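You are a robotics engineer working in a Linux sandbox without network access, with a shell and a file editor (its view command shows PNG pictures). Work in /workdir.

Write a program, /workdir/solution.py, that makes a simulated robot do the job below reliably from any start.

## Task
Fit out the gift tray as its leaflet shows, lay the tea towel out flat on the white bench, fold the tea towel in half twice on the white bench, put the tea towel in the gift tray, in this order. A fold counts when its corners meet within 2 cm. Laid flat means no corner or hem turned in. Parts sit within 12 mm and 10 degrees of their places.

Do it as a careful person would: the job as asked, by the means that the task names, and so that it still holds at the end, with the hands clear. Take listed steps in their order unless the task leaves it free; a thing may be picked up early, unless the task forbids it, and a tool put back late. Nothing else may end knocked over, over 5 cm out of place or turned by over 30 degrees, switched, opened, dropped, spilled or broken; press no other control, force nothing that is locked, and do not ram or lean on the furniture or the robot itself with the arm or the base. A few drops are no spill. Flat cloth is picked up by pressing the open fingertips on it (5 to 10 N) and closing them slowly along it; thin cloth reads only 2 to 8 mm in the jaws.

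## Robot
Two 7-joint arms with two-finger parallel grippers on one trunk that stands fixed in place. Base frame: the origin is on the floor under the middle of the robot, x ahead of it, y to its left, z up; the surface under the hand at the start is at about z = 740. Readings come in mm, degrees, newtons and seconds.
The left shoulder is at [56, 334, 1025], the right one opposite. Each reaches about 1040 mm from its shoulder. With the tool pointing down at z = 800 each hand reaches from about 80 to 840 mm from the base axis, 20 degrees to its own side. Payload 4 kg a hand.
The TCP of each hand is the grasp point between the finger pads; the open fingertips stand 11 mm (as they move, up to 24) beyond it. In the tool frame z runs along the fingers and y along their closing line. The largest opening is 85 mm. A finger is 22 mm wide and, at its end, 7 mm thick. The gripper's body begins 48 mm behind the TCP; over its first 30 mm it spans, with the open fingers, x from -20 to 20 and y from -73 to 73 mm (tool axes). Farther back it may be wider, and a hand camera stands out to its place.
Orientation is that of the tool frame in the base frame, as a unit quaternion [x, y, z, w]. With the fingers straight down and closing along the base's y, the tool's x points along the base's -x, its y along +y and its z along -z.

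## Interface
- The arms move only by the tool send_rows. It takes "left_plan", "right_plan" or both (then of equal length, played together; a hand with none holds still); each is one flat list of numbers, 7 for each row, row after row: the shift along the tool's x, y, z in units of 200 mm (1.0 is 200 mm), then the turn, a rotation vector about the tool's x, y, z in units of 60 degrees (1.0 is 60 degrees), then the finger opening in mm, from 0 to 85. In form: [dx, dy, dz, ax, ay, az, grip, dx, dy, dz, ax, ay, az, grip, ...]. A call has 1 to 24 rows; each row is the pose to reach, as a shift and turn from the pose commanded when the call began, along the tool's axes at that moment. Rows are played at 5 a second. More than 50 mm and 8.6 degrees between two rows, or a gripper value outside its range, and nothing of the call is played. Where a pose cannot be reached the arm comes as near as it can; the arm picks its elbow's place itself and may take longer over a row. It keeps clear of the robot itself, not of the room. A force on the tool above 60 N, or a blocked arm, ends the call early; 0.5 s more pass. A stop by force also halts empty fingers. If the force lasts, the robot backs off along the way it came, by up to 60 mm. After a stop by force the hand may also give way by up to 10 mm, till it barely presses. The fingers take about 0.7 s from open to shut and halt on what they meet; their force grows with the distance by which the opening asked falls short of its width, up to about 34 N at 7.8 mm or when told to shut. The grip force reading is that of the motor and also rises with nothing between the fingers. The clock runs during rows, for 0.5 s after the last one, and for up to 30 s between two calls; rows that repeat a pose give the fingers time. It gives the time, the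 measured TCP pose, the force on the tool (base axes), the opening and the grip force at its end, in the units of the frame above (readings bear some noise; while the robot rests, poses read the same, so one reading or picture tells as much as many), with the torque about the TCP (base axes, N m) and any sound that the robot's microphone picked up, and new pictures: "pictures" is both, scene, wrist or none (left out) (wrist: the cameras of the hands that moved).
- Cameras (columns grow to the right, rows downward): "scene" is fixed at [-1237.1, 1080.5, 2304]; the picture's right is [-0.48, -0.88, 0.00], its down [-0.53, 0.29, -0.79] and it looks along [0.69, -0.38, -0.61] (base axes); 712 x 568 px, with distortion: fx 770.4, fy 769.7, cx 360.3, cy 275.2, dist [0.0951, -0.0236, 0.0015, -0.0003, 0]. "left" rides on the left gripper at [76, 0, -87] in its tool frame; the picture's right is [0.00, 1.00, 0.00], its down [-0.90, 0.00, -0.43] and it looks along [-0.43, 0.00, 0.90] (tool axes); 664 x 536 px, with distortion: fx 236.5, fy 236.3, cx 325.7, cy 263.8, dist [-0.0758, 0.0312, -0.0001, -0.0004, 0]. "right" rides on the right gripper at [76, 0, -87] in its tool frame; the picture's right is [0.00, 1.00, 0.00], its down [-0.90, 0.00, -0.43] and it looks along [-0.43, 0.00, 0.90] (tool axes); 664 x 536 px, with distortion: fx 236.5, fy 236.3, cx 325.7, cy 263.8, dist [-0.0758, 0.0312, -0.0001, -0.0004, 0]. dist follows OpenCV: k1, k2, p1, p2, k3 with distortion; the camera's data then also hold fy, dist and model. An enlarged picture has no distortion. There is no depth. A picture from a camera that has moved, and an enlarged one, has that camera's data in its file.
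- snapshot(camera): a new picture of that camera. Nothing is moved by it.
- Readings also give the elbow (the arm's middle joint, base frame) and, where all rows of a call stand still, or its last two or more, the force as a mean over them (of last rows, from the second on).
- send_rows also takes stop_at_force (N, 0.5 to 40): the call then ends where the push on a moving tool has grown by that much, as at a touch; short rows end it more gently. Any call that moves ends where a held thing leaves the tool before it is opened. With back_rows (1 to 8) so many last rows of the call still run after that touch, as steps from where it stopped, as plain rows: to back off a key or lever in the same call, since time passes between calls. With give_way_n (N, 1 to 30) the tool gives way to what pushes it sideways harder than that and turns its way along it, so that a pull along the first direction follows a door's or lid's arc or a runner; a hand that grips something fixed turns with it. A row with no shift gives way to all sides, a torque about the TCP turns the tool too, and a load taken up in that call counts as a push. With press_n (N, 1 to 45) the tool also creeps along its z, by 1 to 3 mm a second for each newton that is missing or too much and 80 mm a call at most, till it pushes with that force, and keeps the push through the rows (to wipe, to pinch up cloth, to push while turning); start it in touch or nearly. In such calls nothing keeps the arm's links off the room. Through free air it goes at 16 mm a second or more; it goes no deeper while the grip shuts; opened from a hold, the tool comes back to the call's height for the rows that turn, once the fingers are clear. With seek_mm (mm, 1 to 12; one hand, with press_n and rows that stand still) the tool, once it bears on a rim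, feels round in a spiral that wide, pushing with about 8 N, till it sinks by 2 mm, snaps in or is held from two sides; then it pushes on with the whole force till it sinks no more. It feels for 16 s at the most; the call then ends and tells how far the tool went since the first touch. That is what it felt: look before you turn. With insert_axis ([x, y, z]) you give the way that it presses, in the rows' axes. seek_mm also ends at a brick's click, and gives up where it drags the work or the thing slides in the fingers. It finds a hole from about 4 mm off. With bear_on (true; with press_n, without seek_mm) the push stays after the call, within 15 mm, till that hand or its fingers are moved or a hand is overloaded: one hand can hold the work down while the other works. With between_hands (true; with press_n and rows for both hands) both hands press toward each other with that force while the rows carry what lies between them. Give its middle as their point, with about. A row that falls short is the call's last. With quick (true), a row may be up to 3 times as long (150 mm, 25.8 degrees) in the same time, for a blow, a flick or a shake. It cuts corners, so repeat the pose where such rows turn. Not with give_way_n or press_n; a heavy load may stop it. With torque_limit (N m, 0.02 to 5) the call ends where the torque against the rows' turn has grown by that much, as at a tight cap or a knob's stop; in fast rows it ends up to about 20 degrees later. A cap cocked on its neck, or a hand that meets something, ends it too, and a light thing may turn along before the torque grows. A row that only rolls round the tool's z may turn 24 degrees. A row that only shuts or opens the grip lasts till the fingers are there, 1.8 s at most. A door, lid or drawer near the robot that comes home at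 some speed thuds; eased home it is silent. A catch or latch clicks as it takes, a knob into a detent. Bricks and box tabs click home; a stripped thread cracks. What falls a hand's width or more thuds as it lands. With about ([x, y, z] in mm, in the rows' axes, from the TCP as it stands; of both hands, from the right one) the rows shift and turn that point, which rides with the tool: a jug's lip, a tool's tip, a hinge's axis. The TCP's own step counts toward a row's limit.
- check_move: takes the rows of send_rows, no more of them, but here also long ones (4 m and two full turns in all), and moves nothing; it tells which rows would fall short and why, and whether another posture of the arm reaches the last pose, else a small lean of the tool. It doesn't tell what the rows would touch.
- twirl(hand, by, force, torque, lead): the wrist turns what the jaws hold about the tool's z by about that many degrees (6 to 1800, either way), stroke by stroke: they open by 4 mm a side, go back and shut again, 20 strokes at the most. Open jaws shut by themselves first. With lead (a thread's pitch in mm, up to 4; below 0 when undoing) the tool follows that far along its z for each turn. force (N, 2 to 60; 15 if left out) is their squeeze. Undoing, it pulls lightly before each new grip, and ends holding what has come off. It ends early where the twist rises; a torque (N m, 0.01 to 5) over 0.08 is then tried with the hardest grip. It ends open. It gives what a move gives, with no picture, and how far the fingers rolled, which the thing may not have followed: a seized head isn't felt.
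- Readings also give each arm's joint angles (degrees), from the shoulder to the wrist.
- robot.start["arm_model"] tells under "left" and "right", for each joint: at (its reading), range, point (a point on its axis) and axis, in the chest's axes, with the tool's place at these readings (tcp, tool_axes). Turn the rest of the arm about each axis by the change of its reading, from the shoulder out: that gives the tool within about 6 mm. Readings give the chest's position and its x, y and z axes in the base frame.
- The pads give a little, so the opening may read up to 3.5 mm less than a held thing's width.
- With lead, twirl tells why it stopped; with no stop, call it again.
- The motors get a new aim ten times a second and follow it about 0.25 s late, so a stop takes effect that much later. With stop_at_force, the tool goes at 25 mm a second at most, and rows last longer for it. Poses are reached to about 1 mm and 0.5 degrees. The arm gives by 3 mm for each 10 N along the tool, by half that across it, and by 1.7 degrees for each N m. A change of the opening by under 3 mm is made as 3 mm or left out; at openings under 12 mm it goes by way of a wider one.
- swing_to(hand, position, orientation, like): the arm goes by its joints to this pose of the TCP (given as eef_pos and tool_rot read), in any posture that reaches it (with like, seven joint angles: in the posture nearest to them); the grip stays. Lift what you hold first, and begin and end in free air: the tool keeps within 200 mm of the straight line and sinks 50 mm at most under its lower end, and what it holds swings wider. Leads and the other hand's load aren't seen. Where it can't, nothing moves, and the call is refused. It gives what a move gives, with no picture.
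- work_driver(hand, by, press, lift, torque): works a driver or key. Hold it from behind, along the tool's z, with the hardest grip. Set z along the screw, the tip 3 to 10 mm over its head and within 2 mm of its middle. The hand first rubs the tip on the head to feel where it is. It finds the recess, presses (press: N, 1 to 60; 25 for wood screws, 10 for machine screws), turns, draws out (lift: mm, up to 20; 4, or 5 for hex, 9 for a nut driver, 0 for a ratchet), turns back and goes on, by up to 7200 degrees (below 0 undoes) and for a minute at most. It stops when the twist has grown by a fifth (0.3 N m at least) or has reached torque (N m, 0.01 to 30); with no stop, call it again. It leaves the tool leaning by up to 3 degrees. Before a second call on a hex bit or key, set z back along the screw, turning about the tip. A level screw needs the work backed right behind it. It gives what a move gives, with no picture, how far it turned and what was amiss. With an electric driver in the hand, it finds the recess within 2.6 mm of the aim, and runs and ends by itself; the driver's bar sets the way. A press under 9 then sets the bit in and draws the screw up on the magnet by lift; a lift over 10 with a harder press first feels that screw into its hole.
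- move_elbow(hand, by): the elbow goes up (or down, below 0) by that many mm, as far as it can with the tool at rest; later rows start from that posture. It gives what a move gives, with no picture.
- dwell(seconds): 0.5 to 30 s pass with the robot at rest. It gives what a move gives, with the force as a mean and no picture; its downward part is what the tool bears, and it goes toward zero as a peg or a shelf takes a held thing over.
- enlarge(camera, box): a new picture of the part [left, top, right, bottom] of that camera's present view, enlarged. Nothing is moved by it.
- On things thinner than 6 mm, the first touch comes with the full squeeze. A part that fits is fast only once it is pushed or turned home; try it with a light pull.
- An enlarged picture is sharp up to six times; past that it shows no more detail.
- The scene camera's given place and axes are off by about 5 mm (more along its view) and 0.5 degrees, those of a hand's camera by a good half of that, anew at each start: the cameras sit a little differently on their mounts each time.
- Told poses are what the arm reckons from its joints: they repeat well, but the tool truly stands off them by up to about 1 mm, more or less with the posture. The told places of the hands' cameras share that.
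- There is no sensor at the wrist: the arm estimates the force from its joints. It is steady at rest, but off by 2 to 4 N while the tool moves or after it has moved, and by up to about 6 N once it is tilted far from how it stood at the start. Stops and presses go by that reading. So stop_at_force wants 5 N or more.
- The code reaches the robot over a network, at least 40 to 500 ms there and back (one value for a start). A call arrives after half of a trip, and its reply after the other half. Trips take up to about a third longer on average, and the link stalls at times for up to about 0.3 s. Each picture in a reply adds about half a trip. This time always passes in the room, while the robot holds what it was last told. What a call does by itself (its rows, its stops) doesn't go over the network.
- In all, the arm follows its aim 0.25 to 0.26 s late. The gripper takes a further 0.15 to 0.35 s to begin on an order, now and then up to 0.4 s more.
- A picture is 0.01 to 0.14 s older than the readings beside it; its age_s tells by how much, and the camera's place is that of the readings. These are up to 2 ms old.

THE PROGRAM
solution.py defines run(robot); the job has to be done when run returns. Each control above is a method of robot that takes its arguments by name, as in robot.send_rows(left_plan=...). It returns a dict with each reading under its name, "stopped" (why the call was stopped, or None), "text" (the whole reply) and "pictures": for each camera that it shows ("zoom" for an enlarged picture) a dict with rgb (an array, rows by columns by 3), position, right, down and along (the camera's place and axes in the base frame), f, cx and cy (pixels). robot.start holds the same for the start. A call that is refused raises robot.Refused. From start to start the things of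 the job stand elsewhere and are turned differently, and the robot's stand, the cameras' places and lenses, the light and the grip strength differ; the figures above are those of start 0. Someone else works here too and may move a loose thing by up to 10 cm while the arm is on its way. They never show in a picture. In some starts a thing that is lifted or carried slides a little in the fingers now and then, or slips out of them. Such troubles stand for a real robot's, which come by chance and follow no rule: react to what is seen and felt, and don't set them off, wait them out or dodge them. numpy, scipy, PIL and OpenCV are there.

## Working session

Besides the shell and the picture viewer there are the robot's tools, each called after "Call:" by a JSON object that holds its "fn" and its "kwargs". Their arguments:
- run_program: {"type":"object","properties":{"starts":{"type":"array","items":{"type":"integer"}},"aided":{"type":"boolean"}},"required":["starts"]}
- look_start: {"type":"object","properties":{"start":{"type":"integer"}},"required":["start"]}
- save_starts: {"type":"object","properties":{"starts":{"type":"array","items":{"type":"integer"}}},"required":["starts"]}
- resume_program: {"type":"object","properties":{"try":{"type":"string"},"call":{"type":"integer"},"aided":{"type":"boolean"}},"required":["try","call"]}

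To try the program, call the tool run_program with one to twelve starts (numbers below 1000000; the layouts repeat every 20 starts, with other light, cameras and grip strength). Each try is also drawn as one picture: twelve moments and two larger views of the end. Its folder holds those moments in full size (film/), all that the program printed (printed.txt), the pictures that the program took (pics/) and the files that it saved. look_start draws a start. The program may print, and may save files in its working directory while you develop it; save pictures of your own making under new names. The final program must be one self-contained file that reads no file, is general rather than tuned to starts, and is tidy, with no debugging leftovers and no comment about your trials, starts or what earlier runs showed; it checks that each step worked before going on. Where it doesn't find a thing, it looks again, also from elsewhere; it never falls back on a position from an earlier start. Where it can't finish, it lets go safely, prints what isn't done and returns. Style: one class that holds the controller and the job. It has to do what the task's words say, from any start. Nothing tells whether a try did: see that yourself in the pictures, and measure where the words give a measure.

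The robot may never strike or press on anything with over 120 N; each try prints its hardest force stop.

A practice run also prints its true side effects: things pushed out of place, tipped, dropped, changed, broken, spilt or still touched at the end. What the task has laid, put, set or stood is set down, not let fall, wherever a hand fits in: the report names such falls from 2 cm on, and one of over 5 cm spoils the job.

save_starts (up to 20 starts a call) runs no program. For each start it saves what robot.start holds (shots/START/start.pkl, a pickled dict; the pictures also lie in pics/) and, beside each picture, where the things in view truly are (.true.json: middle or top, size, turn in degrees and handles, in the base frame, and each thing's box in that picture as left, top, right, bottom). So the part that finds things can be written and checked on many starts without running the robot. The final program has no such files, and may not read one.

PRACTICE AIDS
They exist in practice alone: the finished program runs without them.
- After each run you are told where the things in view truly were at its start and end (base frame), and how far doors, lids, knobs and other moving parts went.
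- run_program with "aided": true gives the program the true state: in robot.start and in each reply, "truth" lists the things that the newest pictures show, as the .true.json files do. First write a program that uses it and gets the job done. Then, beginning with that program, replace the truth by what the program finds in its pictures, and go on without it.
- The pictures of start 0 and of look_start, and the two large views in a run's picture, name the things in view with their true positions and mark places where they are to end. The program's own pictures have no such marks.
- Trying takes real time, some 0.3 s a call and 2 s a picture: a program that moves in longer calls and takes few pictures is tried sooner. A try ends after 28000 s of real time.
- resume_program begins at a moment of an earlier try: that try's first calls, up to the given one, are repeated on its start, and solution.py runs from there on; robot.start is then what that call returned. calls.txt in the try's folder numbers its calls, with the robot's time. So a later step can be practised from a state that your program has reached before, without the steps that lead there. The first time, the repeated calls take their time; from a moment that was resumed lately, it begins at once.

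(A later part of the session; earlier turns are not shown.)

View /workdir/v/m.png

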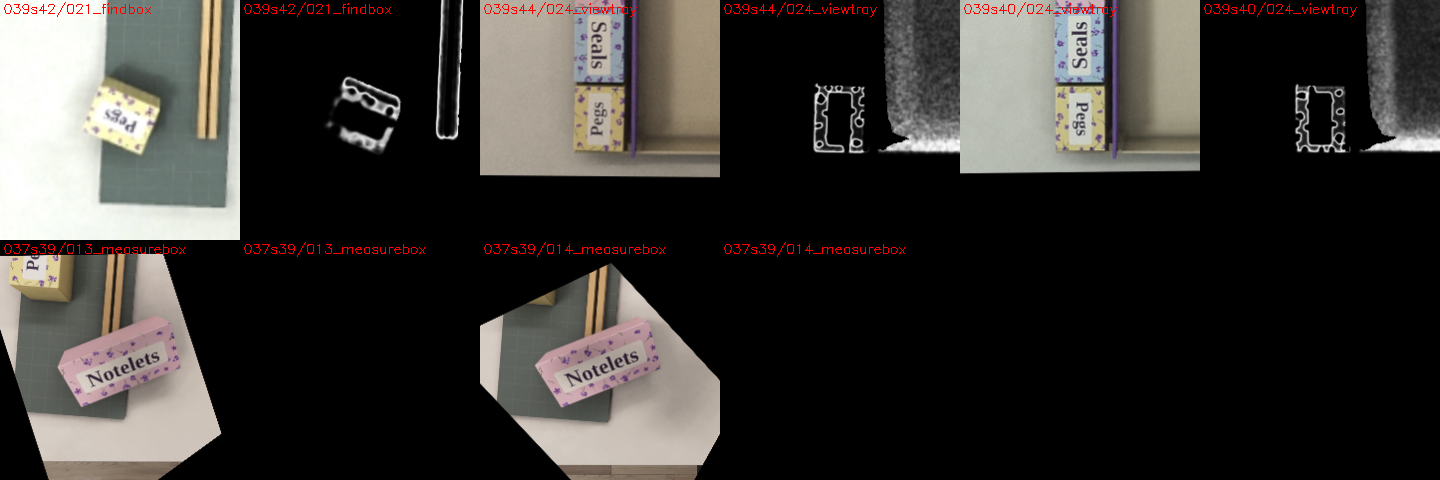

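```bash
cd /workdir/dev; ls; wc -l p/*; cat p/0head.py
```

```text
base.py
cam.py
caps.py
dbg.py
e1.py
e10.py
e11.py
e12.py
e13.py
e14.py
e15.py
e16.py
e17.py
e18.py
e19.py
e2.py
e20.py
e21.py
e3.py
e4.py
e5.py
e6.py
e7.py
e8.py
e9.py
f1.py
f2.py
f3.py
job.py
kin.py
last.sh
mk.sh
mont.py
orth.py
p
t1.py
t10.py
t11.py
t2.py
t3.py
t4.py
t5.py
t6.py
t7.py
t8.py
t9.py
vis.py
  306 p/0head.py
  102 p/1move.py
  189 p/2tray.py
   67 p/3towel.py
  664 total
"""Fits out the gift tray, then spreads the tea towel, folds it twice and lays it in the tray.

Lengths are in mm and angles in degrees, in the robot's base frame.
"""
import cv2
import numpy as np
from scipy import ndimage
from scipy.optimize import least_squares
from scipy.spatial.transform import Rotation

UP = np.array([0.0, 0.0, 1.0])
HANDS = ('left', 'right')
SIDE = {'left': 1, 'right': -1}
SHOULDER = {'left': np.array([60.0, 330.0, 1025.0]), 'right': np.array([60.0, -330.0, 1025.0])}
UPPER_ARM, FOREARM, HAND = 421.0, 314.0, 333.5
TIP = 23.5
CAMERA = np.array([76.0, 0.0, -87.0])
VIEW, WIDE, CLOSE = (160, 0, 500, 290), (180, 0, 664, 290), (190, 20, 470, 290)

BENCH = 740.0
TRAY, TRAY_FLOOR, RIM, SLOT = 264.0, 744.0, 770.0, 70.0
DIVIDER, PART_HEIGHT, BOX_WIDTH, PART_TOP = 263.0, 42.0, 50.0, 787.0
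# The leaflet's boxes in its order: length, place along the narrow bay, and where the bay has room to lower it.
BOXES = {'pink': (110.0, 76.0, (55.0, 102.5)), 'blue': (75.0, -17.5, (-40.0, 102.5)), 'yellow': (65.0, -92.0, (-90.0, 104.0))}
BOX_ROW = 104.5
TOWEL = (313.0, 433.0)
# Warmth and greenness against the white bench.
HUE = {'pink': (0.03, -0.11), 'blue': (-0.22, -0.02), 'yellow': (0.25, 0.06)}


class Stuck(Exception):
    """A step can't be finished."""


def vec(*parts):
    return np.hstack(parts).astype(float)


def unit(v):
    return np.asarray(v, float) / max(np.linalg.norm(v), 1e-9)


def heading(degrees):
    return vec(np.cos(np.radians(degrees)), np.sin(np.radians(degrees)))


def bearing(v):
    return np.degrees(np.arctan2(v[1], v[0]))


def wrapped(angle, middle=0.0, period=360.0):
    return middle + (angle - middle + period / 2) % period - period / 2


def downward(yaw, lean=0.0, roll=0.0):
    """Tool axes for fingers pointing down; lean tips them about their closing line, roll along it."""
    return Rotation.from_euler('ZYX', [yaw, 180 - lean, roll], degrees=True).as_matrix()


def pose(tip, yaw, lean=0.0, roll=0.0):
    """Tool pose that puts the shut fingertips at tip."""
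    axes = downward(yaw, lean, roll)
    return vec(tip) - TIP * axes[:, 2], axes


def camera_pose(place, z, yaw):
    return vec(place, z) - downward(yaw) @ CAMERA, downward(yaw)


PARKED = {'left': pose((350, 680, 1050), 180), 'right': pose((280, -400, 1060), 180)}


def reachable(hand, tip, axes):
    wrist = tip - HAND * axes[:, 2] - SHOULDER[hand]
    span = np.linalg.norm(wrist)
    if not 285 < span < 702:
        return False
    line = wrist / span
    foot = (UPPER_ARM ** 2 - FOREARM ** 2 + span ** 2) / (2 * span)
    elbow = foot * line + np.sqrt(UPPER_ARM ** 2 - foot ** 2) * unit(UP - line[2] * line)
    return unit(wrist - elbow) @ axes[:, 2] > np.cos(np.radians(104))


def reaching(hand, tip, yaw, roll=0.0):
    """Like pose, but tilted to or from the shoulder by as little as the arm needs."""
    tip = vec(tip)
    hinge = vec(heading(bearing(tip - SHOULDER[hand]) - 90), 0)
    for tilt in sorted(range(-60, 81), key=abs):
        axes = Rotation.from_rotvec(tilt * hinge, degrees=True).as_matrix() @ downward(yaw, 0, roll)
        if reachable(hand, tip, axes):
            return tip - TIP * axes[:, 2], axes
    return pose(tip, yaw, 0, roll)


def leaning(hand, tip, yaw):
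    """Like reaching, but with both fingertips at one height wherever that can be done."""
    for lean in sorted(range(-35, 36), key=abs):
        if reachable(hand, vec(tip), downward(yaw, lean)):
            return pose(tip, yaw, lean)
    return reaching(hand, tip, yaw)


def lift(points, z):
    points = np.asarray(points, float)
    return np.concatenate([points, np.full(points.shape[:-1] + (1,), float(z))], -1)


def raster(centre, half, step):
    """Places on a grid round centre, x along the rows and y along the columns."""
    lines = [c + np.arange(-h, h + 1e-6, step) for c, h in zip(centre, np.broadcast_to(half, 2))]
    return np.stack(np.meshgrid(*lines, indexing='ij'), -1)


def project(pic, points):
    rays = points - pic['position']
    depth = np.maximum(rays @ pic['along'], 1e-3)
    x, y = rays @ pic['right'] / depth, rays @ pic['down'] / depth
    if 'dist' in pic:
        k1, k2, p1, p2, k3 = pic['dist']
        r2 = np.minimum(x * x + y * y, 4.0)
        scale = 1 + k1 * r2 + k2 * r2 ** 2 + k3 * r2 ** 3
        x, y = x * scale + 2 * p1 * x * y + p2 * (r2 + 2 * x * x), y * scale + p1 * (r2 + 2 * y * y) + 2 * p2 * x * y
    return np.stack([pic['f'] * x + pic['cx'], pic.get('fy', pic['f']) * y + pic['cy']], -1)


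def sample(pic, places, z):
    """The picture's colours at a 2-D array of places; nan where they are out of view or behind the fingers."""
    uv = project(pic, lift(places, z)).astype(np.float32)
    rgb = cv2.remap(pic['rgb'].astype(np.float32), uv[..., 0], uv[..., 1], cv2.INTER_LINEAR)
    rows, columns = pic['rgb'].shape[:2]
    fingers = VIEW[3] if 'dist' in pic else rows - 1
    rgb[(uv < 0).any(-1) | (uv[..., 0] > columns - 1) | (uv[..., 1] > fingers)] = np.nan
    return rgb


def tints(pic, places, z, blur=0):
    """Warmth, greenness and lightness, as log ratios to the bench."""
    rgb = sample(pic, places, z)
    logs, clipped = np.log(rgb + 4) - pic['white'], rgb > 252
    least = np.where(clipped, logs, -np.inf).max(-1, keepdims=True)
    sound = np.where(clipped, -np.inf, logs).max(-1, keepdims=True)
    logs = np.where(clipped, np.maximum(logs, np.where(np.isfinite(sound), sound, least)), logs)
    tint = np.float32(logs @ np.array([[1, -0.5, 1 / 3], [0, 1, 1 / 3], [-1, -0.5, 1 / 3]]))
    return cv2.GaussianBlur(tint, (0, 0), blur) if blur else tint


def bench_colour(pic):
    """The logarithms of the commonest bright colour in a wide view."""
    rgb = cv2.GaussianBlur(sample(pic, raster(pic['position'][:2], 450, 4), BENCH), (0, 0), 0.8).reshape(-1, 3)
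    rgb = rgb[np.isfinite(rgb[:, 0])]
    level = np.percentile(rgb.mean(1), 70)
    logs = np.log(rgb[(rgb.mean(1) > 0.72 * level) & (rgb.max(1) <= max(250, np.percentile(rgb.max(1), 40)))] + 4)
    hues = logs - logs.mean(1, keepdims=True)
    white = np.median(hues, 0)
    for radius in (0.045, 0.03, 0.018, 0.018):
        away = np.linalg.norm(hues - white, axis=1)
        white = np.median(hues[away <= max(radius, away.min())], 0)
    return white + np.log(level + 4)


def likeness(tint, name, spread):
    away = np.linalg.norm(tint[..., :2] - HUE[name], axis=-1) / spread
    return np.nan_to_num(np.exp(-away ** 2) * (tint[..., 2] > -0.8))


def beige(tint):
    return np.nan_to_num(np.clip((tint[..., 0] - 0.035) / 0.06, 0, 1) * (tint[..., 1] > -0.03) * (tint[..., 2] > -0.9))


def purple(tint):
    return (tint[..., 1] < -0.16) & (tint[..., 0] < 0.0)


def best_rectangle(score, places, size, angles, rim, gap):
    """The rectangle with the most score just inside its outline and the least outside: contrast, centre, angle."""
    step = places[1, 0, 0] - places[0, 0, 0]
    around = raster((0, 0), step * np.ceil((np.hypot(*size) / 2 + rim + gap) / step), step)
    best = (-1.0, None, None)
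    for angle in angles:
        out = np.maximum(np.abs(around @ heading(angle)) - size[0] / 2, np.abs(around @ heading(angle + 90)) - size[1] / 2)
        inner, outer = (out <= 0) & (out > -rim), (out > gap) & (out <= gap + rim)
        match = cv2.filter2D(np.float32(score), -1, np.float32(inner / inner.sum() - outer / outer.sum()),
                             borderType=cv2.BORDER_CONSTANT)
        index = np.unravel_index(np.argmax(match), match.shape)
        if match[index] > best[0]:
            best = (float(match[index]), places[index], float(angle))
    return best


def outline(pic, centre, angle, size, z, span, pieces, strength):
    """Rows of x, y and side: where the colour's slope is strongest across each piece of a rectangle's sides."""
    found = []
    across = np.arange(-span - 2, span + 2.01, 0.25)
    for side in range(4):
        out, along = heading(angle + 90 * side), heading(angle + 90 * side + 90)
        middle = centre + out * size[side % 2] / 2
        cuts = np.linspace(-1, 1, pieces + 1) * (size[1 - side % 2] / 2 - span - 2)
        for a, b in zip(cuts, cuts[1:]):
            places = middle + np.linspace(a, b, 40)[:, None, None] * along + across[:, None] * out
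            slope = ndimage.gaussian_filter1d(np.median(tints(pic, places, z), 0), 3, axis=0, order=1)[8:-8]
            if np.isfinite(slope).all() and strength(slope).max() > 1:
                found.append((*(middle + (a + b) / 2 * along + across[8 + np.argmax(strength(slope))] * out), side))
    return np.array(found).reshape(-1, 3)


def misfit(points, sides, angle, size):
    """How far points, given from a rectangle's centre, lie outside their sides."""
    sides = sides.astype(int)
    out = np.array([heading(angle + 90 * side) for side in range(4)])[sides]
    return (points * out).sum(1) - np.asarray(size)[sides % 2] / 2


def corrected(pic, fix):
    """The picture with its camera shifted and turned along its own axes."""
    frame = np.column_stack([pic['right'], pic['down'], pic['along']])
    right, down, along = (frame @ Rotation.from_rotvec(fix[3:], degrees=True).as_matrix()).T
    return dict(pic, position=pic['position'] + frame @ fix[:3], right=right, down=down, along=along)


def fit_rim(pic, centre, angle, whole):
    """Fits the inner edge of the tray's rim, all of it or only round the wide bay: centre, angle, edge points."""
    start = vec(centre, angle)
    for span in (16, 7, 3):
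        points = outline(pic, centre, angle, (TRAY, TRAY), RIM, span, 6,
                         lambda slope: -slope[:, 0] * slope[:, 2].clip(0) / 4e-5)
        if not whole:
            points = points[(points[:, :2] - centre) @ heading(angle + 90) < SLOT - 15]

        def errors(x):
            return vec(misfit(points[:, :2] - x[:2], points[:, 2], x[2], (x[3], x[3])), (x[:3] - start) / 50,
                       (x[3] - TRAY) * (0.02 if whole else 2))
        fit = least_squares(errors, vec(centre, angle, TRAY), loss='cauchy')
        centre, angle = fit.x[:2], fit.x[2]
    return centre, angle, points[np.abs(fit.fun[:-4]) < 1.5]


def calibrate(pics, centre, angle):
    """The camera's error on its mount, from views of the tray's rim at several turns of the hand."""
    rays = []
    for pic in pics:
        centre, angle, points = fit_rim(pic, centre, angle, True)
        frame = np.column_stack([pic['right'], pic['down'], pic['along']])
        rays.append(((lift(points[:, :2], RIM) - pic['position']) @ frame, points[:, 2]))

    def errors(x):
        parts = [x[:3] / 6, x[3:6] / 0.6]
        for pic, (local, sides) in zip(pics, rays):
            true = corrected(pic, x[:6])
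            ways = local @ np.array([true['right'], true['down'], true['along']])
            hits = true['position'] + ways * (RIM - true['position'][2]) / ways[:, 2:]
            parts.append(misfit(hits[:, :2] - x[6:8], sides, x[8], (TRAY, TRAY)))
        return np.concatenate(parts)
    fit = least_squares(errors, vec(np.zeros(6), centre, angle), loss='soft_l1')
    return fit.x[:6], fit.x[6:8], fit.x[8], np.sum(np.abs(fit.fun[6:]) < 1)


def spot_box(pic, colour, places, z):
    tint = tints(pic, places, z, 0.6)
    reach = int(8 / (places[1, 0, 0] - places[0, 0, 0])) | 1
    score = ndimage.grey_closing(likeness(tint, colour, 0.085), reach)
    return best_rectangle(score, places, (BOXES[colour][0], BOX_WIDTH), range(0, 180, 6), 10, 2)


def fit_lid(pic, centre, angle, size, z):
    """Fits a box's top in space: its middle, its axes and the share of its outline that was seen to fit."""
    seen = size
    for span in (7, 3):
        points = outline(pic, centre, angle, seen, z, span, 4, lambda slope: np.linalg.norm(slope * (4, 6, 1), axis=1) / 0.012)
        fit = least_squares(lambda x: vec(misfit(points[:, :2] - x[:2], points[:, 2], x[2], x[3:]),
                                          (x - vec(centre, angle, seen)) / 30),
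                            vec(centre, angle, seen), loss='cauchy')
        centre, angle, seen = fit.x[:2], fit.x[2], fit.x[3:]
    rays = lift(points[:, :2], z) - pic['position']

    def errors(x):
        axes = Rotation.from_euler('ZYX', x[3:], degrees=True).as_matrix()
        hits = pic['position'] + rays * ((x[:3] - pic['position']) @ axes[:, 2] / (rays @ axes[:, 2]))[:, None]
        return vec(misfit(((hits - x[:3]) @ axes)[:, :2], points[:, 2], 0, size), (x[:3] - vec(centre, z)) / 150, x[4:] / 40)
    fit = least_squares(errors, vec(centre, z, angle, 0, 0), loss='cauchy', f_scale=0.4)
    sides = np.bincount(points[np.abs(fit.fun[:-5]) < 0.8, 2].astype(int), minlength=4)
    return fit.x[:3], Rotation.from_euler('ZYX', fit.x[3:], degrees=True).as_matrix(), sides.sum() / 16 * (sides.min() > 1)


def fit_divider(pic, centre, angle):
    """Fits the top edge of the standing divider, seen from above: centre, angle and length."""
    along, across = heading(angle), heading(angle + 90)
    s, t = np.arange(-175, 175, 0.5), np.arange(-25, 25.1, 0.25)
    card = purple(tints(pic, centre + s[:, None, None] * along + t[:, None] * across, PART_TOP))
    labels, count = ndimage.label(ndimage.binary_closing(card, np.ones((9, 1))))
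    if not count:
        return centre, angle, 0.0
    blob = labels == 1 + np.argmax([rows.stop - rows.start for rows, _ in ndimage.find_objects(labels)])
    rows = np.flatnonzero(blob.any(1))
    middles = blob[rows] @ t / blob[rows].sum(1)
    offset, slope = least_squares(lambda x: x[0] + x[1] * s[rows] - middles, (0, 0), loss='cauchy', f_scale=0.5).x
    middle = (s[rows[0]] + s[rows[-1]]) / 2
    return centre + middle * along + (offset + slope * middle) * across, angle + np.degrees(slope), s[rows[-1]] - s[rows[0]]


def straight_edge(slope, places, rows):
    """Strength of every straight line across the columns, by its slant and its row in the middle column."""
    slants = np.arange(-0.4, 0.401, 0.01)
    columns = np.arange(slope.shape[1])
    lines = [ndimage.map_coordinates(slope, np.broadcast_arrays(rows[:, None] + slant * (columns - columns.mean()), columns),
                                     order=1).mean(1) for slant in slants]
    return slants, np.array(lines)
```

```bash
cd /workdir/dev; cat p/1move.py p/2tray.py
```

```text
class GiftJob:
    """Controls the two arms and does the job."""

    def __init__(self, robot):
        self.robot = robot
        self.at, self.axes, self.white = {}, {}, {}
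        self.read(robot.start)
        self.grip = {hand: min(85.0, self.width(hand)) for hand in HANDS}
        self.fix = {hand: np.zeros(6) for hand in HANDS}
        self.tray, self.skew = None, 0.0

    # Moving

    def read(self, reply):
        self.reply = reply
        for hand in HANDS:
            self.at[hand] = vec(reply[hand + '_eef_pos'])
            self.axes[hand] = Rotation.from_quat(reply[hand + '_tool_rot']).as_matrix()
        return reply

    def tip(self, hand):
        return self.at[hand] + TIP * self.axes[hand][:, 2]

    def width(self, hand):
        return self.reply[hand + '_grip_width']

    def shifted(self, hand, shift, grip=None):
        return self.at[hand] + shift, self.axes[hand], self.grip[hand] if grip is None else grip

    def play(self, paths, **options):
        """Sends rows of (position, axes, opening) for each hand; tells whether all of them were played."""
        count = max(len(path) for path in paths.values())
        paths = {hand: list(path) + [path[-1]] * (count - len(path)) for hand, path in paths.items()}
        for first in range(0, count, 24):
            plans = {}
            for hand, path in paths.items():
                rows, back = [], self.axes[hand].T
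                for at, axes, grip in path[first:first + 24]:
                    turn = Rotation.from_matrix(back @ axes).as_rotvec(degrees=True)
                    rows += [*(back @ (at - self.at[hand]) / 200), *(turn / 60), grip]
                    self.grip[hand] = grip
                plans[hand + '_plan'] = [float(value) for value in rows]
            if self.read(self.robot.send_rows(pictures='none', **plans, **options))['stopped']:
                return False
            last = min(first + 23, count - 1)
            if 'press_n' not in options and any(np.linalg.norm(self.at[h] - paths[h][last][0]) > 8 for h in paths):
                return False
        return True

    def move(self, ways, step=42.0, rest=0, **options):
        """Moves the hands together along straight lines through their (position, axes[, opening]) waypoints."""
        paths = {hand: [] for hand in ways}
        now = {hand: self.shifted(hand, 0) for hand in ways}
        for k in range(max(len(way) for way in ways.values())):
            goal = {hand: (*way[min(k, len(way) - 1)], now[hand][2])[:3] for hand, way in ways.items()}
            turns = {hand: Rotation.from_matrix(now[hand][1].T @ goal[hand][1]).as_rotvec() for hand in ways}
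            count = 1 + int(max(max(np.linalg.norm(goal[hand][0] - now[hand][0]) / step,
                                    np.degrees(np.linalg.norm(turns[hand])) / 7.5) for hand in ways))
            for hand in ways:
                at, axes, _ = now[hand]
                paths[hand] += [(at + s * (goal[hand][0] - at), axes @ Rotation.from_rotvec(s * turns[hand]).as_matrix(),
                                 goal[hand][2]) for s in np.linspace(0, 1, count + 1)[1:]]
            now = goal
        return self.play({hand: path + path[-1:] * rest for hand, path in paths.items()}, **options)

    def go(self, hand, *waypoints, **options):
        return self.move({hand: waypoints}, **options)

    def swing(self, hand, at, axes):
        """Goes to a pose by the joints, into the posture with the elbow up."""
        turn = SIDE[hand] * wrapped(bearing(at - SHOULDER[hand]) - bearing(axes[:, 0]))
        try:
            self.read(self.robot.swing_to(hand=hand, position=at.tolist(), like=[0, 20, 0, 90, 0, 70, float(turn)],
                                          orientation=Rotation.from_matrix(axes).as_quat().tolist()))
        except self.robot.Refused:
            return self.go(hand, (at, axes))
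        return np.linalg.norm(self.at[hand] - at) < 8

    def let_go(self, hand, opening):
        self.go(hand, *[self.shifted(hand, 0, opening)] * 2, self.shifted(hand, 80 * UP))

    # Looking

    def picture(self, hand, box=None):
        reply = self.robot.enlarge(camera=hand, box=list(box)) if box else self.robot.snapshot(camera=hand)
        pic = corrected(reply['pictures']['zoom' if box else hand], self.fix[hand])
        if hand not in self.white:
            self.white[hand] = bench_colour(pic)
        return dict(pic, white=self.white[hand])

    def view(self, place, z, yaw=180, box=None, hand='left'):
        """Takes a picture with that hand's camera above place, and puts right an arm that has got into a twist."""
        at, axes = camera_pose(place, z, yaw)
        goal = reaching(hand, at + TIP * axes[:, 2], yaw)
        rise = max(0, min(z - 110, 890) - self.tip(hand)[2])
        arrived = self.go(hand, self.shifted(hand, UP * rise), (*goal, 85), rest=1)
        joints = self.reply[hand + '_joint angles']
        if z > 1000 and (not arrived or abs(joints[0]) > 110 or abs(joints[2]) > 70):
            self.swing(hand, *goal)
        return self.picture(hand, box)

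    # The tray and its parts

    def in_tray(self, x, y, z):
        return vec(self.tray + x * heading(self.skew) + y * heading(self.skew + 90), z)

    def survey(self):
        """Finds the tray, and with it the errors of the hands' cameras."""
        self.move({hand: [self.shifted(hand, vec(min(0, 430 - self.at[hand][0]), 0, max(0, 1080 - self.at[hand][2])))]
                   for hand in HANDS})
        self.swing('right', *PARKED['right'])
        self.swing('left', *camera_pose((480, 150), 1200, 180))
        self.search_tray()
        self.park('left')
        self.view(self.tray + (60, 0), 1130, hand='right')
        for hand in ('right', 'left'):
            views = [self.view(self.tray - 35 * heading(yaw), 1075, yaw, VIEW, hand) for yaw in (270, 180, 90)]
            fix, centre, angle, count = calibrate(views, self.tray, self.skew)
            if count > 45:
                self.fix[hand], self.tray, self.skew = fix, centre, angle
            if hand == 'right':
                self.park(hand)

    def park(self, hand):
        here = self.tip(hand)
        self.go(hand, self.shifted(hand, UP * max(0, 900 - here[2])), (*PARKED[hand], 85))

    def search_tray(self):
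        for place in ((480, 60), (520, -120), (450, 300)):
            pic, places = self.view(place, 1200), raster((450, place[1] - 50), (300, 450), 4)
            contrast, centre, angle = best_rectangle(beige(tints(pic, places, RIM - 4, 0.6)), places,
                                                     (TRAY + 6, TRAY + 6), range(-40, 45, 5), 24, 2)
            if contrast > 0.5:
                self.tray, self.skew = centre, angle
                return
        raise Stuck("the gift tray wasn't found")

    def rim_seen(self, pic):
        """Measures the tray anew; tells whether it is in the picture."""
        centre, angle, points = fit_rim(pic, self.tray, self.skew, False)
        seen = np.bincount(points[:, 2].astype(int) % 2, minlength=2).min() > 2
        if seen:
            self.tray, self.skew = centre, angle
        return seen

    def view_tray(self):
        for yaw in (180, 150, 210):
            pic = self.view(self.in_tray(30, 40, 0)[:2], 1075, yaw + self.skew, VIEW)
            if self.rim_seen(pic):
                return pic
            self.search_tray()
        raise Stuck("the gift tray's rim can't be measured")

    def overviews(self, z):
        """Wide pictures of the bench, the parts' side first, each with the places in it that a hand can get at."""
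        for dx, dy in ((90, 680), (40, 250), (10, 560), (40, 800), (60, 0)):
            place = self.tray + (dx, dy)
            yield self.view(place, 1200), raster((self.tray[0] + 50, place[1]), (270, 390), 3)

    def carry(self, z, x, y):
        """Lifts the left hand's load to z and takes it over that place of the tray; tells whether it is still held."""
        here, goal = self.tip('left'), self.in_tray(x, y, z)
        way = [self.shifted('left', UP * 25), self.shifted('left', UP * (z - here[2]))]
        if here[0] > goal[0] + 40 and here[1] > goal[1] + 300:
            way.append(pose((goal[0] + 40, here[1] - 60, z), 180 + self.skew))
        return self.go('left', *way, pose(goal, 180 + self.skew), rest=1) and self.width('left') > 1

    def find_divider(self):
        for pic, places in self.overviews(PART_TOP - 7):
            contrast, centre, angle = best_rectangle(purple(tints(pic, places, PART_TOP - 7, 0.6)), places, (255, 8),
                                                     range(-90, 90, 3), 10, 10)
            for _ in range(2 * (contrast > 0.45)):
                pic = self.view(centre - 35 * heading(180 + angle), 1075, 180 + angle, VIEW)
                guess, (centre, angle, length) = centre, fit_divider(pic, centre, angle)
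                if abs(length - DIVIDER) < 10 and np.linalg.norm(centre - guess) < 15:
                    return centre, wrapped(angle, 0, 180)
        raise Stuck("the divider wasn't found standing")

    def take(self, top, axes, depth, opening, thickness):
        """Grips the thing whose top has that middle; tells whether it is in the fingers."""
        grasp = top + (depth - TIP) * axes[:, 2]
        self.go('left', (grasp - 45 * axes[:, 2], axes, opening), rest=2)
        if self.go('left', (grasp, axes), step=15, rest=1, stop_at_force=12):
            self.play({'left': [self.shifted('left', 0, max(0, thickness - 10))] * 3})
            if abs(self.width('left') - thickness) < 2.5:
                return True
        self.let_go('left', opening)
        return False

    def divider_seated(self):
        slot = self.in_tray(0, SLOT, 0)[:2]
        centre, angle, length = fit_divider(self.view_tray(), slot, self.skew)
        return length > 230 and abs((centre - slot) @ heading(self.skew + 90)) < 6 and abs(angle - self.skew) < 3

    def seat_divider(self, offset):
        """Presses the divider, held that far from its middle, down lightly and jiggles it into its slots."""
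        yaw = 180 + self.skew
        middle, k = self.in_tray(offset, SLOT, 800), np.arange(10)
        self.go('left', pose(middle, yaw), rest=2)
        self.play({'left': [self.shifted('left', 0)] * 6}, press_n=6)
        for size in (1, 1.7, 2.4, 3, 3, 4, 5, 6):
            if self.tip('left')[2] < 775 or self.width('left') < 1:
                break
            k += 10
            waves = size * np.sin(2 * np.pi * k[:, None] / (10, 6, 14))
            self.play({'left': [(vec(middle[:2] + wave[:2], self.at['left'][2]), downward(yaw + 0.3 * wave[2]), 0)
                                for wave in waves]}, press_n=6)
        self.play({'left': [self.shifted('left', 0)] * 4}, press_n=10)

    def fit_in_divider(self):
        for offset in (0, 45, -45, 20, 75, -75):
            centre, angle = self.find_divider()
            if not self.take(vec(centre + offset * heading(angle), PART_TOP), downward(180 + angle), 17, 13, 3):
                continue
            if self.carry(850, offset, SLOT):
                self.rim_seen(self.picture('left', WIDE))
                self.seat_divider(offset)
            self.let_go('left', 16)
            if self.divider_seated():
                return
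        raise Stuck("the divider isn't in its slots")

    def measure_box(self, colour, centre, angle):
        """Looks closely at a box: the middle and the axes of its lid, or None."""
        best = (0.0, None)
        for turn in (0, 25, -25):
            yaw = wrapped(angle + turn, 180, 180)
            pic = self.view(centre + turn * heading(yaw + 90), 960, yaw, CLOSE)
            contrast, centre, angle = spot_box(pic, colour, raster(centre, 130, 2), PART_TOP)
            if contrast < 0.3 and turn:
                break
            middle, axes, share = fit_lid(pic, centre, angle, (BOXES[colour][0], BOX_WIDTH), PART_TOP)
            if contrast > 0.3 and share > best[0] and axes[2, 2] > 0.75:
                best = (share, (middle, axes))
            if best[0] > 0.75:
                break
        return best[1]

    def find_box(self, colour):
        for pic, places in self.overviews(PART_TOP):
            contrast, centre, angle = spot_box(pic, colour, places, PART_TOP)
            lid = contrast > 0.22 and self.measure_box(colour, centre, angle)
            if lid:
                return lid
        raise Stuck(f"the {colour} box wasn't found")

    def box_seated(self, colour):
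        """Looks whether the box is at its place, and feels with a light press whether it is all the way down."""
        pic = self.view_tray()
        goal = self.in_tray(BOXES[colour][1], BOX_ROW, PART_TOP)
        contrast, centre, angle = spot_box(pic, colour, raster(goal[:2], 90, 2), PART_TOP)
        if contrast < 0.2 or np.linalg.norm(centre - goal[:2]) > 11:
            return False
        self.go('left', (*pose(goal + 40 * UP, 180 + self.skew), 0), pose(goal + 14 * UP, 180 + self.skew))
        self.play({'left': [self.shifted('left', 0)] * 8}, press_n=7)
        return self.tip('left')[2] < PART_TOP + 4

    def lower_box(self, colour):
        """Lowers the held box where the bay has most room for it and slides it to its place."""
        _, place, entry = BOXES[colour]
        yaw = 180 + self.skew
        for dx, dy in ((0, 0), (-4, -1), (4, -1), (0, -3), (-8, 0), (8, 0)):
            self.go('left', pose(self.in_tray(entry[0] + dx, entry[1] + dy, 828), yaw), rest=1)
            if self.go('left', pose(self.in_tray(entry[0] + dx, entry[1] + dy, 788), yaw), step=12, stop_at_force=12):
                return self.go('left', pose(self.in_tray(entry[0] + dx, BOX_ROW, 788), yaw),
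                               pose(self.in_tray(place, BOX_ROW, 788), yaw), step=10)
            self.go('left', self.shifted('left', UP * (830 - self.tip('left')[2])))
        self.go('left', pose(self.in_tray(0, -40, 830), yaw))
        self.go('left', pose(self.in_tray(0, -40, 774), yaw), step=12, stop_at_force=12)

    def fit_in_box(self, colour):
        for _ in range(6):
            middle, lid = self.find_box(colour)
            yaw = wrapped(bearing(lid[:, 0]), 180, 180)
            lean = np.degrees(np.arcsin(-lid[:2, 2] @ heading(yaw)))
            beside_divider = np.linalg.norm((middle - self.in_tray(0, BOX_ROW, 0))[:2] / (150, 30)) < 1
            if beside_divider and middle[2] < PART_TOP + 5:
                return self.box_seated(colour)
            depth = min(13, middle[2] - PART_TOP) if beside_divider else 13
            roll = np.degrees(np.arcsin(lid[:2, 2] @ heading(yaw + 90)))
            if not self.take(middle, downward(yaw, lean * (abs(lean) > 3.5), roll * (abs(roll) > 10)), depth, 62, BOX_WIDTH):
                continue
            if self.carry(855, *BOXES[colour][2]):
                self.rim_seen(self.picture('left', WIDE))
                self.lower_box(colour)
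            self.let_go('left', 56)
            if self.box_seated(colour):
                return True
        return False
```

```bash
cd /workdir/dev; cat p/3towel.py dbg.py f3.py caps.py mk.sh
```

```text
    # The towel

    def spot(self, x, y, height=0.0):
        """A place given from the bench's near edge and from the tray's side."""
        return vec(self.edge + x, self.side + y, BENCH + height)

    def hold(self, ways, yaws, **options):
        """Takes the fingertips through their (x, y, height) waypoints; tells whether the cloth is still held."""
        self.move({hand: [reaching(hand, self.spot(*point), yaws[hand]) for point in way] for hand, way in ways.items()},
                  **options)
        return self.holding(*ways)

    def holding(self, *hands):
        return all(self.width(hand) > 0.8 for hand in hands)

    def over(self, hand):
        return self.tip(hand) - self.spot(0, 0)

    def pinch(self, spots, opening=46):
        """Pinches up the cloth at each hand's (place, yaw)."""
        ways = {}
        for hand, (place, yaw) in spots.items():
            at, axes = leaning(hand, vec(place, BENCH + 8), yaw)
            at = at + UP * 11 * abs(axes[2, 0])
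            ways[hand] = [(at + 70 * UP, axes, opening), (at, axes)]
        self.move(ways)
        self.play({hand: [self.shifted(hand, 0, opening * share) for share in (1, 1, 1, 1, 0.66, 0.33, 0, 0)]
                   for hand in spots}, press_n=7)
        return self.holding(*spots)

    def release(self, *hands, opening=36):
        self.move({hand: [self.shifted(hand, 0, opening)] * 2 + [self.shifted(hand, 15 * UP), self.shifted(hand, 90 * UP)]
                   for hand in hands})

    def wipe(self, strokes):
        """Draws the cloth along under shut fingertips, for each hand (from, to, yaw)."""
        self.move({hand: [(*leaning(hand, vec(start, BENCH + 60), yaw), 0), leaning(hand, vec(start, BENCH + 10), yaw)]
                   for hand, (start, _, yaw) in strokes.items()})
        count = 2 + int(max(np.linalg.norm(end - start) for start, end, _ in strokes.values()) / 12)
        shares = vec(np.zeros(3), np.linspace(0, 1, count))
        self.play({hand: [self.shifted(hand, vec(share * (end - start), 0)) for share in shares]
                   for hand, (start, end, _) in strokes.items()}, press_n=6)
        self.move({hand: [self.shifted(hand, 80 * UP)] for hand in strokes})

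    def trail(self):
        """Lets the towel hang from the left hand and draws it out along the bench."""
        x, y, _ = self.over('left')
        yaw = wrapped(bearing(self.axes['left'][:, 0]) + 180, 180)
        self.move({'left': [reaching('left', self.spot(*point), turn) for point, turn in (
            ((x, y, 100), yaw), ((150, max(y, 150), 350), (yaw + 90) / 2), ((150, 45, 545), 90))]}, rest=3)
        return self.holding('left') and self.hold({'left': [(150, 50, 505), (150, 540, 45), (150, 570, 40)]}, {'left': 90}, step=35)

    def stretch(self, least, most):
        """Draws the hands apart till the cloth between them is taut."""
        middle, line = (self.tip('left') + self.tip('right')) / 2, unit(self.tip('left') - self.tip('right'))

        def apart(span):
            return {hand: [self.shifted(hand, middle + SIDE[hand] * span / 2 * line - self.tip(hand))] for hand in HANDS}
        pulls = []
        for span in np.arange(least, most, 8):
            self.move(apart(span), rest=2)
            pulls.append((vec(self.reply['right_wrist_force']) - self.reply['left_wrist_force']) @ line / 2)
            if pulls[-1] - pulls[0] > 3 or not self.holding(*HANDS):
                break
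        self.pulls = np.array(pulls)
        return span - 6

import pickle, time, sys
np.set_printoptions(precision=1, suppress=True, linewidth=200)
LOG = open('log.txt', 'w')
_print = print
def print(*a):
    _print(*a, file=LOG, flush=True)
SHORT = {'purple card divider': 'div', 'pink notelet box': 'pink', 'blue seal box': 'blue', 'yellow peg box': 'yellow', 'gift tray': 'tray', 'tea towel': 'towel', 'gift set leaflet': 'leaflet', 'gift parts board': 'board'}
class Spy:
    def __init__(self, robot):
        self.r = robot; self.start = robot.start; self.Refused = robot.Refused; self.truth = {}; self.n = 0; self.tag = ''; self.calls = 0; self.job = None; self.t = 0
        self.take(robot.start)
    def take(self, r):
        self.t = r.get('t', self.t)
        for t in r.get('truth') or []:
            if 'centre' in t:
                o = self.truth.get(t['name'])
                if o and t['name'] != 'tea towel' and (np.linalg.norm(np.subtract(o['centre'], t['centre'])) > 2.5 or abs(o['tilt'] - t['tilt']) > 2):
                    print('      [%s %s y%d t%d]' % (SHORT.get(t['name']), np.array(t['centre'], int), t['yaw'], t['tilt']))
                self.truth[t['name']] = t
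    def __getattr__(self, name):
        f = getattr(self.r, name)
        def call(**k):
            try: r = f(**k)
            except self.Refused as e:
                print('   refused', name, str(e)[:200]); raise
            self.take(r); self.calls += 1
            if r.get('stopped'): print('   #%d stopped:' % self.calls, r['stopped'][:110])
            for cam, p in (r.get('pictures') or {}).items():
                self.n += 1
                q = dict(p); q['rgb'] = cv2.imencode('.jpg', np.ascontiguousarray(p['rgb']), [cv2.IMWRITE_JPEG_QUALITY, 98, cv2.IMWRITE_JPEG_SAMPLING_FACTOR, cv2.IMWRITE_JPEG_SAMPLING_FACTOR_444])[1]
                keep = {a: b for a, b in vars(self.job).items() if a not in ('robot', 'reply')}
                pickle.dump(dict(pic=q, truth=dict(self.truth), tag=self.tag, args=k, job=keep, call=self.calls), open('cap%03d_%s.pkl' % (self.n, self.tag), 'wb'))
            return r
        return call
def brief(x):
    if isinstance(x, (tuple, list)): return '(' + ' '.join(brief(y) for y in x) + ')'
    if isinstance(x, dict): return '{..}' if 'rgb' in x or len(x) > 4 else '{' + ' '.join('%s:%s' % (k[0], brief(v)) for k, v in x.items()) + '}'
    if isinstance(x, np.ndarray): return str(x) if x.size < 5 else 'R(y%.1f t%.0f)' % (bearing(x[:, 0]), np.degrees(np.arccos(min(1, abs(x[2, 2]))))) if x.shape == (3, 3) else str(x.round().astype(int).tolist()) if x.size <= 12 else 'arr'
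    if isinstance(x, (float, np.floating)): return '%.1f' % x
    return str(x)[:60]
class Dbg(GiftJob):
    def __init__(self, robot):
        super().__init__(Spy(robot)); self.robot.job = self
    def true(self, name): return self.robot.truth.get(name)
    def picture(self, hand, box=None):
        f = sys._getframe(1)
        while f.f_code.co_name in ('view', '<listcomp>', 'traced', 'overviews'): f = f.f_back
        self.robot.tag = f.f_code.co_name.replace('_', '')
        return super().picture(hand, box)
    def scene(self, tag):
        self.robot.tag = tag; self.robot.snapshot(camera='scene')
    def show(self, tag, h):
        s = self.reply
        print('#%d' % self.robot.calls, tag, 't', s['t'], h[0], self.tip(h).round(1), 'F', s[h + '_wrist_force'], 'w', s[h + '_grip_width'], 'gf', s[h + '_grasp_force'])
    def play(self, paths, **o):
        ok = super().play(paths, **o)
        if not ok and not self.reply['stopped']:
            for h, p in paths.items(): print('   #%d short' % self.robot.calls, h, self.at[h].round(), 'for', p[-1][0].round(), np.round(self.reply[h + '_joint angles']))
        return ok
    def corners(self):
        t = self.true('tea towel')
        if not t: return
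        c = np.array(t['own_corners'])
        print('     true', c.astype(int).tolist(), t['lies_open'], 'top', t['top_z'])
        return c
def trace(*names):
    for n in names:
        def make(n):
            f = getattr(Dbg, n)
            def traced(self, *a, **k):
                r = f(self, *a, **k)
                print('#%d t%d' % (self.robot.calls, self.robot.t), n, brief(a)[:110], '->', brief(r)[:150], *(('tray', self.tray, brief(self.skew)) if n in ('rim_seen', 'survey') else ()))
                return r
            setattr(Dbg, n, traced)
        make(n)
trace('survey', 'take', 'divider_seated', 'fit_in_box', 'pinch', 'trail', 'stretch')
class T(Dbg):
    def look(self, tag, hand='left', x=240, y=235, z=1140):
        self.view(self.spot(x, y)[:2], z, 180, (140, 0, 520, 290), hand); c = self.corners()
        return c, vec(self.true('tea towel')['centre'])
    def towel(self):
        self.edge, self.side = self.tray[0] - 195, self.tray[1] + 135
        c, m = self.look('heap')
        self.pinch({'left': (m[:2] + (-75, 0), 180)}, 60)
        for k in range(4):
            self.trail(); hand = self.tip('left')
            if k == 0:
                self.go('left', self.shifted('left', -22 * UP)); self.release('left'); c, m = self.look('trail')
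            else: c, m = self.look('trail', 'right', 190, 60, 1060)
            i = np.argmin(c[:, 1]); length = np.linalg.norm(c[i, :2] - hand[:2]); print('length', int(length), 'tip', i)
            if k and length > 475: break
            if k: self.park('right'); self.go('left', self.shifted('left', -22 * UP)); self.release('left')
            self.pinch({'left': (c[i, :2] + 18 * unit((hand - c[i])[:2]), 270)}, 30)
        self.pinch({'right': (c[i, :2] + 18 * unit((hand - c[i])[:2]), -90)}, 30)
        yaws = {'left': 90, 'right': -90}; d = length - 25
        x, y, _ = self.over('right')
        self.hold({'right': [(x, y + 10, 60), (40, 30, 300)], 'left': [(150, 560, 90), (0, 20 + d, 300)]}, yaws, rest=2)
        d = self.stretch(d - 10, 520); print(self.pulls); self.scene('diag'); self.corners()
        u = heading(98) * d
        way = [(30, 25, 270), (50, 25, 235), (100, 25, 200), (290, 25, 40), (310, 25, 25)]
        self.hold({'right': way, 'left': [(x + u[0], y + u[1], h) for x, y, h in way]}, yaws, step=30)
        a = self.tip('left'); self.release('left'); c, m = self.look('flaps', y=300)
        near = c[np.argsort(c[:, 0])[:2]]; near = near[np.argsort(near[:, 1])]
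        self.pinch({'left': (near[1, :2] + 18 * heading(0), 180)}, 30)
        x, y, _ = self.over('left')
        self.move({'left': [reaching('left', self.spot(x + 30, y, 120), 180), reaching('left', self.spot(250, 420, 330), 135)],
                   'right': [reaching('right', self.spot(280, 40, 120), -90), reaching('right', self.spot(250, 50, 330), -135)]}, rest=2)
        d = self.stretch(370, 430); print(self.pulls); self.scene('hem'); self.corners()
        way = [(330, 330), (320, 295), (250, 260), (10, 50), (-35, 25)]
        self.hold({h: [(x, 232 + SIDE[h] * d / 2, z) for x, z in way] for h in HANDS}, {'left': 135, 'right': -135}, step=25)
        self.release(*HANDS, opening=40); self.park('right'); c, m = self.look('laid')
def run(robot):
    j = T(robot)
    try:
        j.survey(); print('   true tray', j.true('gift tray')['centre'], j.fix)
        j.fit_in_divider()
        for c in BOXES: j.fit_in_box(c)
    except Stuck as e: print('STUCK', e)
    tr = j.true('gift tray')
    print('END t', j.robot.t, tr['yaw'], *[(SHORT[n], (np.array(j.true(n)['centre']) - tr['centre']).astype(int).tolist(), j.true(n)['tilt']) for n in list(SHORT)[:4]])
    j.towel()
import pickle, glob, cv2, numpy as np
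def cap(f):
    d = pickle.load(open(f, 'rb')); p = d['pic']
    p['rgb'] = cv2.imdecode(p['rgb'], cv2.IMREAD_COLOR)
    d['file'] = f
    return d
def caps(pattern): return [cap(f) for f in sorted(glob.glob('/workdir/runs/' + pattern))]
def sheet(ims, cols, w, out='/workdir/v/m.png', labels=None):
    h = int(max(w * im.shape[0] / im.shape[1] for im in ims)); tiles = []
    for i, im in enumerate(ims):
        if im.dtype != np.uint8: im = np.clip(im, 0, 255).astype(np.uint8)
        if im.ndim == 2: im = np.dstack([im] * 3)
        t = np.zeros((h, w, 3), np.uint8); r = cv2.resize(im[..., ::-1], (w, int(w * im.shape[0] / im.shape[1])), interpolation=cv2.INTER_AREA); t[:r.shape[0]] = r
        if labels: cv2.putText(t, str(labels[i]), (3, 13), 0, 0.45, (0, 0, 255), 1)
        tiles.append(t)
    while len(tiles) % cols: tiles.append(tiles[0] * 0)
    cv2.imwrite(out, np.vstack([np.hstack(tiles[i:i + cols]) for i in range(0, len(tiles), cols)]))
def name(d): return d['file'].split('/')[-2].replace('_start', 's') + '/' + d['file'].split('/')[-1][3:-4]
exec(open('/workdir/dev/p/0head.py').read())
np.set_printoptions(precision=1,suppress=True,linewidth=250)
def pic_of(d):
    h=d['args']['camera']
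    q=corrected(d['pic'],d['job']['fix'][h])
    return dict(q,white=d['job']['white'][h] if h in d['job']['white'] else bench_colour(q))
def ortho(q,P,z):
    uv=project(q,lift(P,z)).astype(np.float32); return cv2.remap(q['rgb'],uv[...,0],uv[...,1],1)
#!/bin/bash
cd /workdir/dev; cat p/[0-8]*.py dbg.py "$@" > ../solution.py; python3 -c "compile(open('../solution.py').read(),'s','exec')"
```

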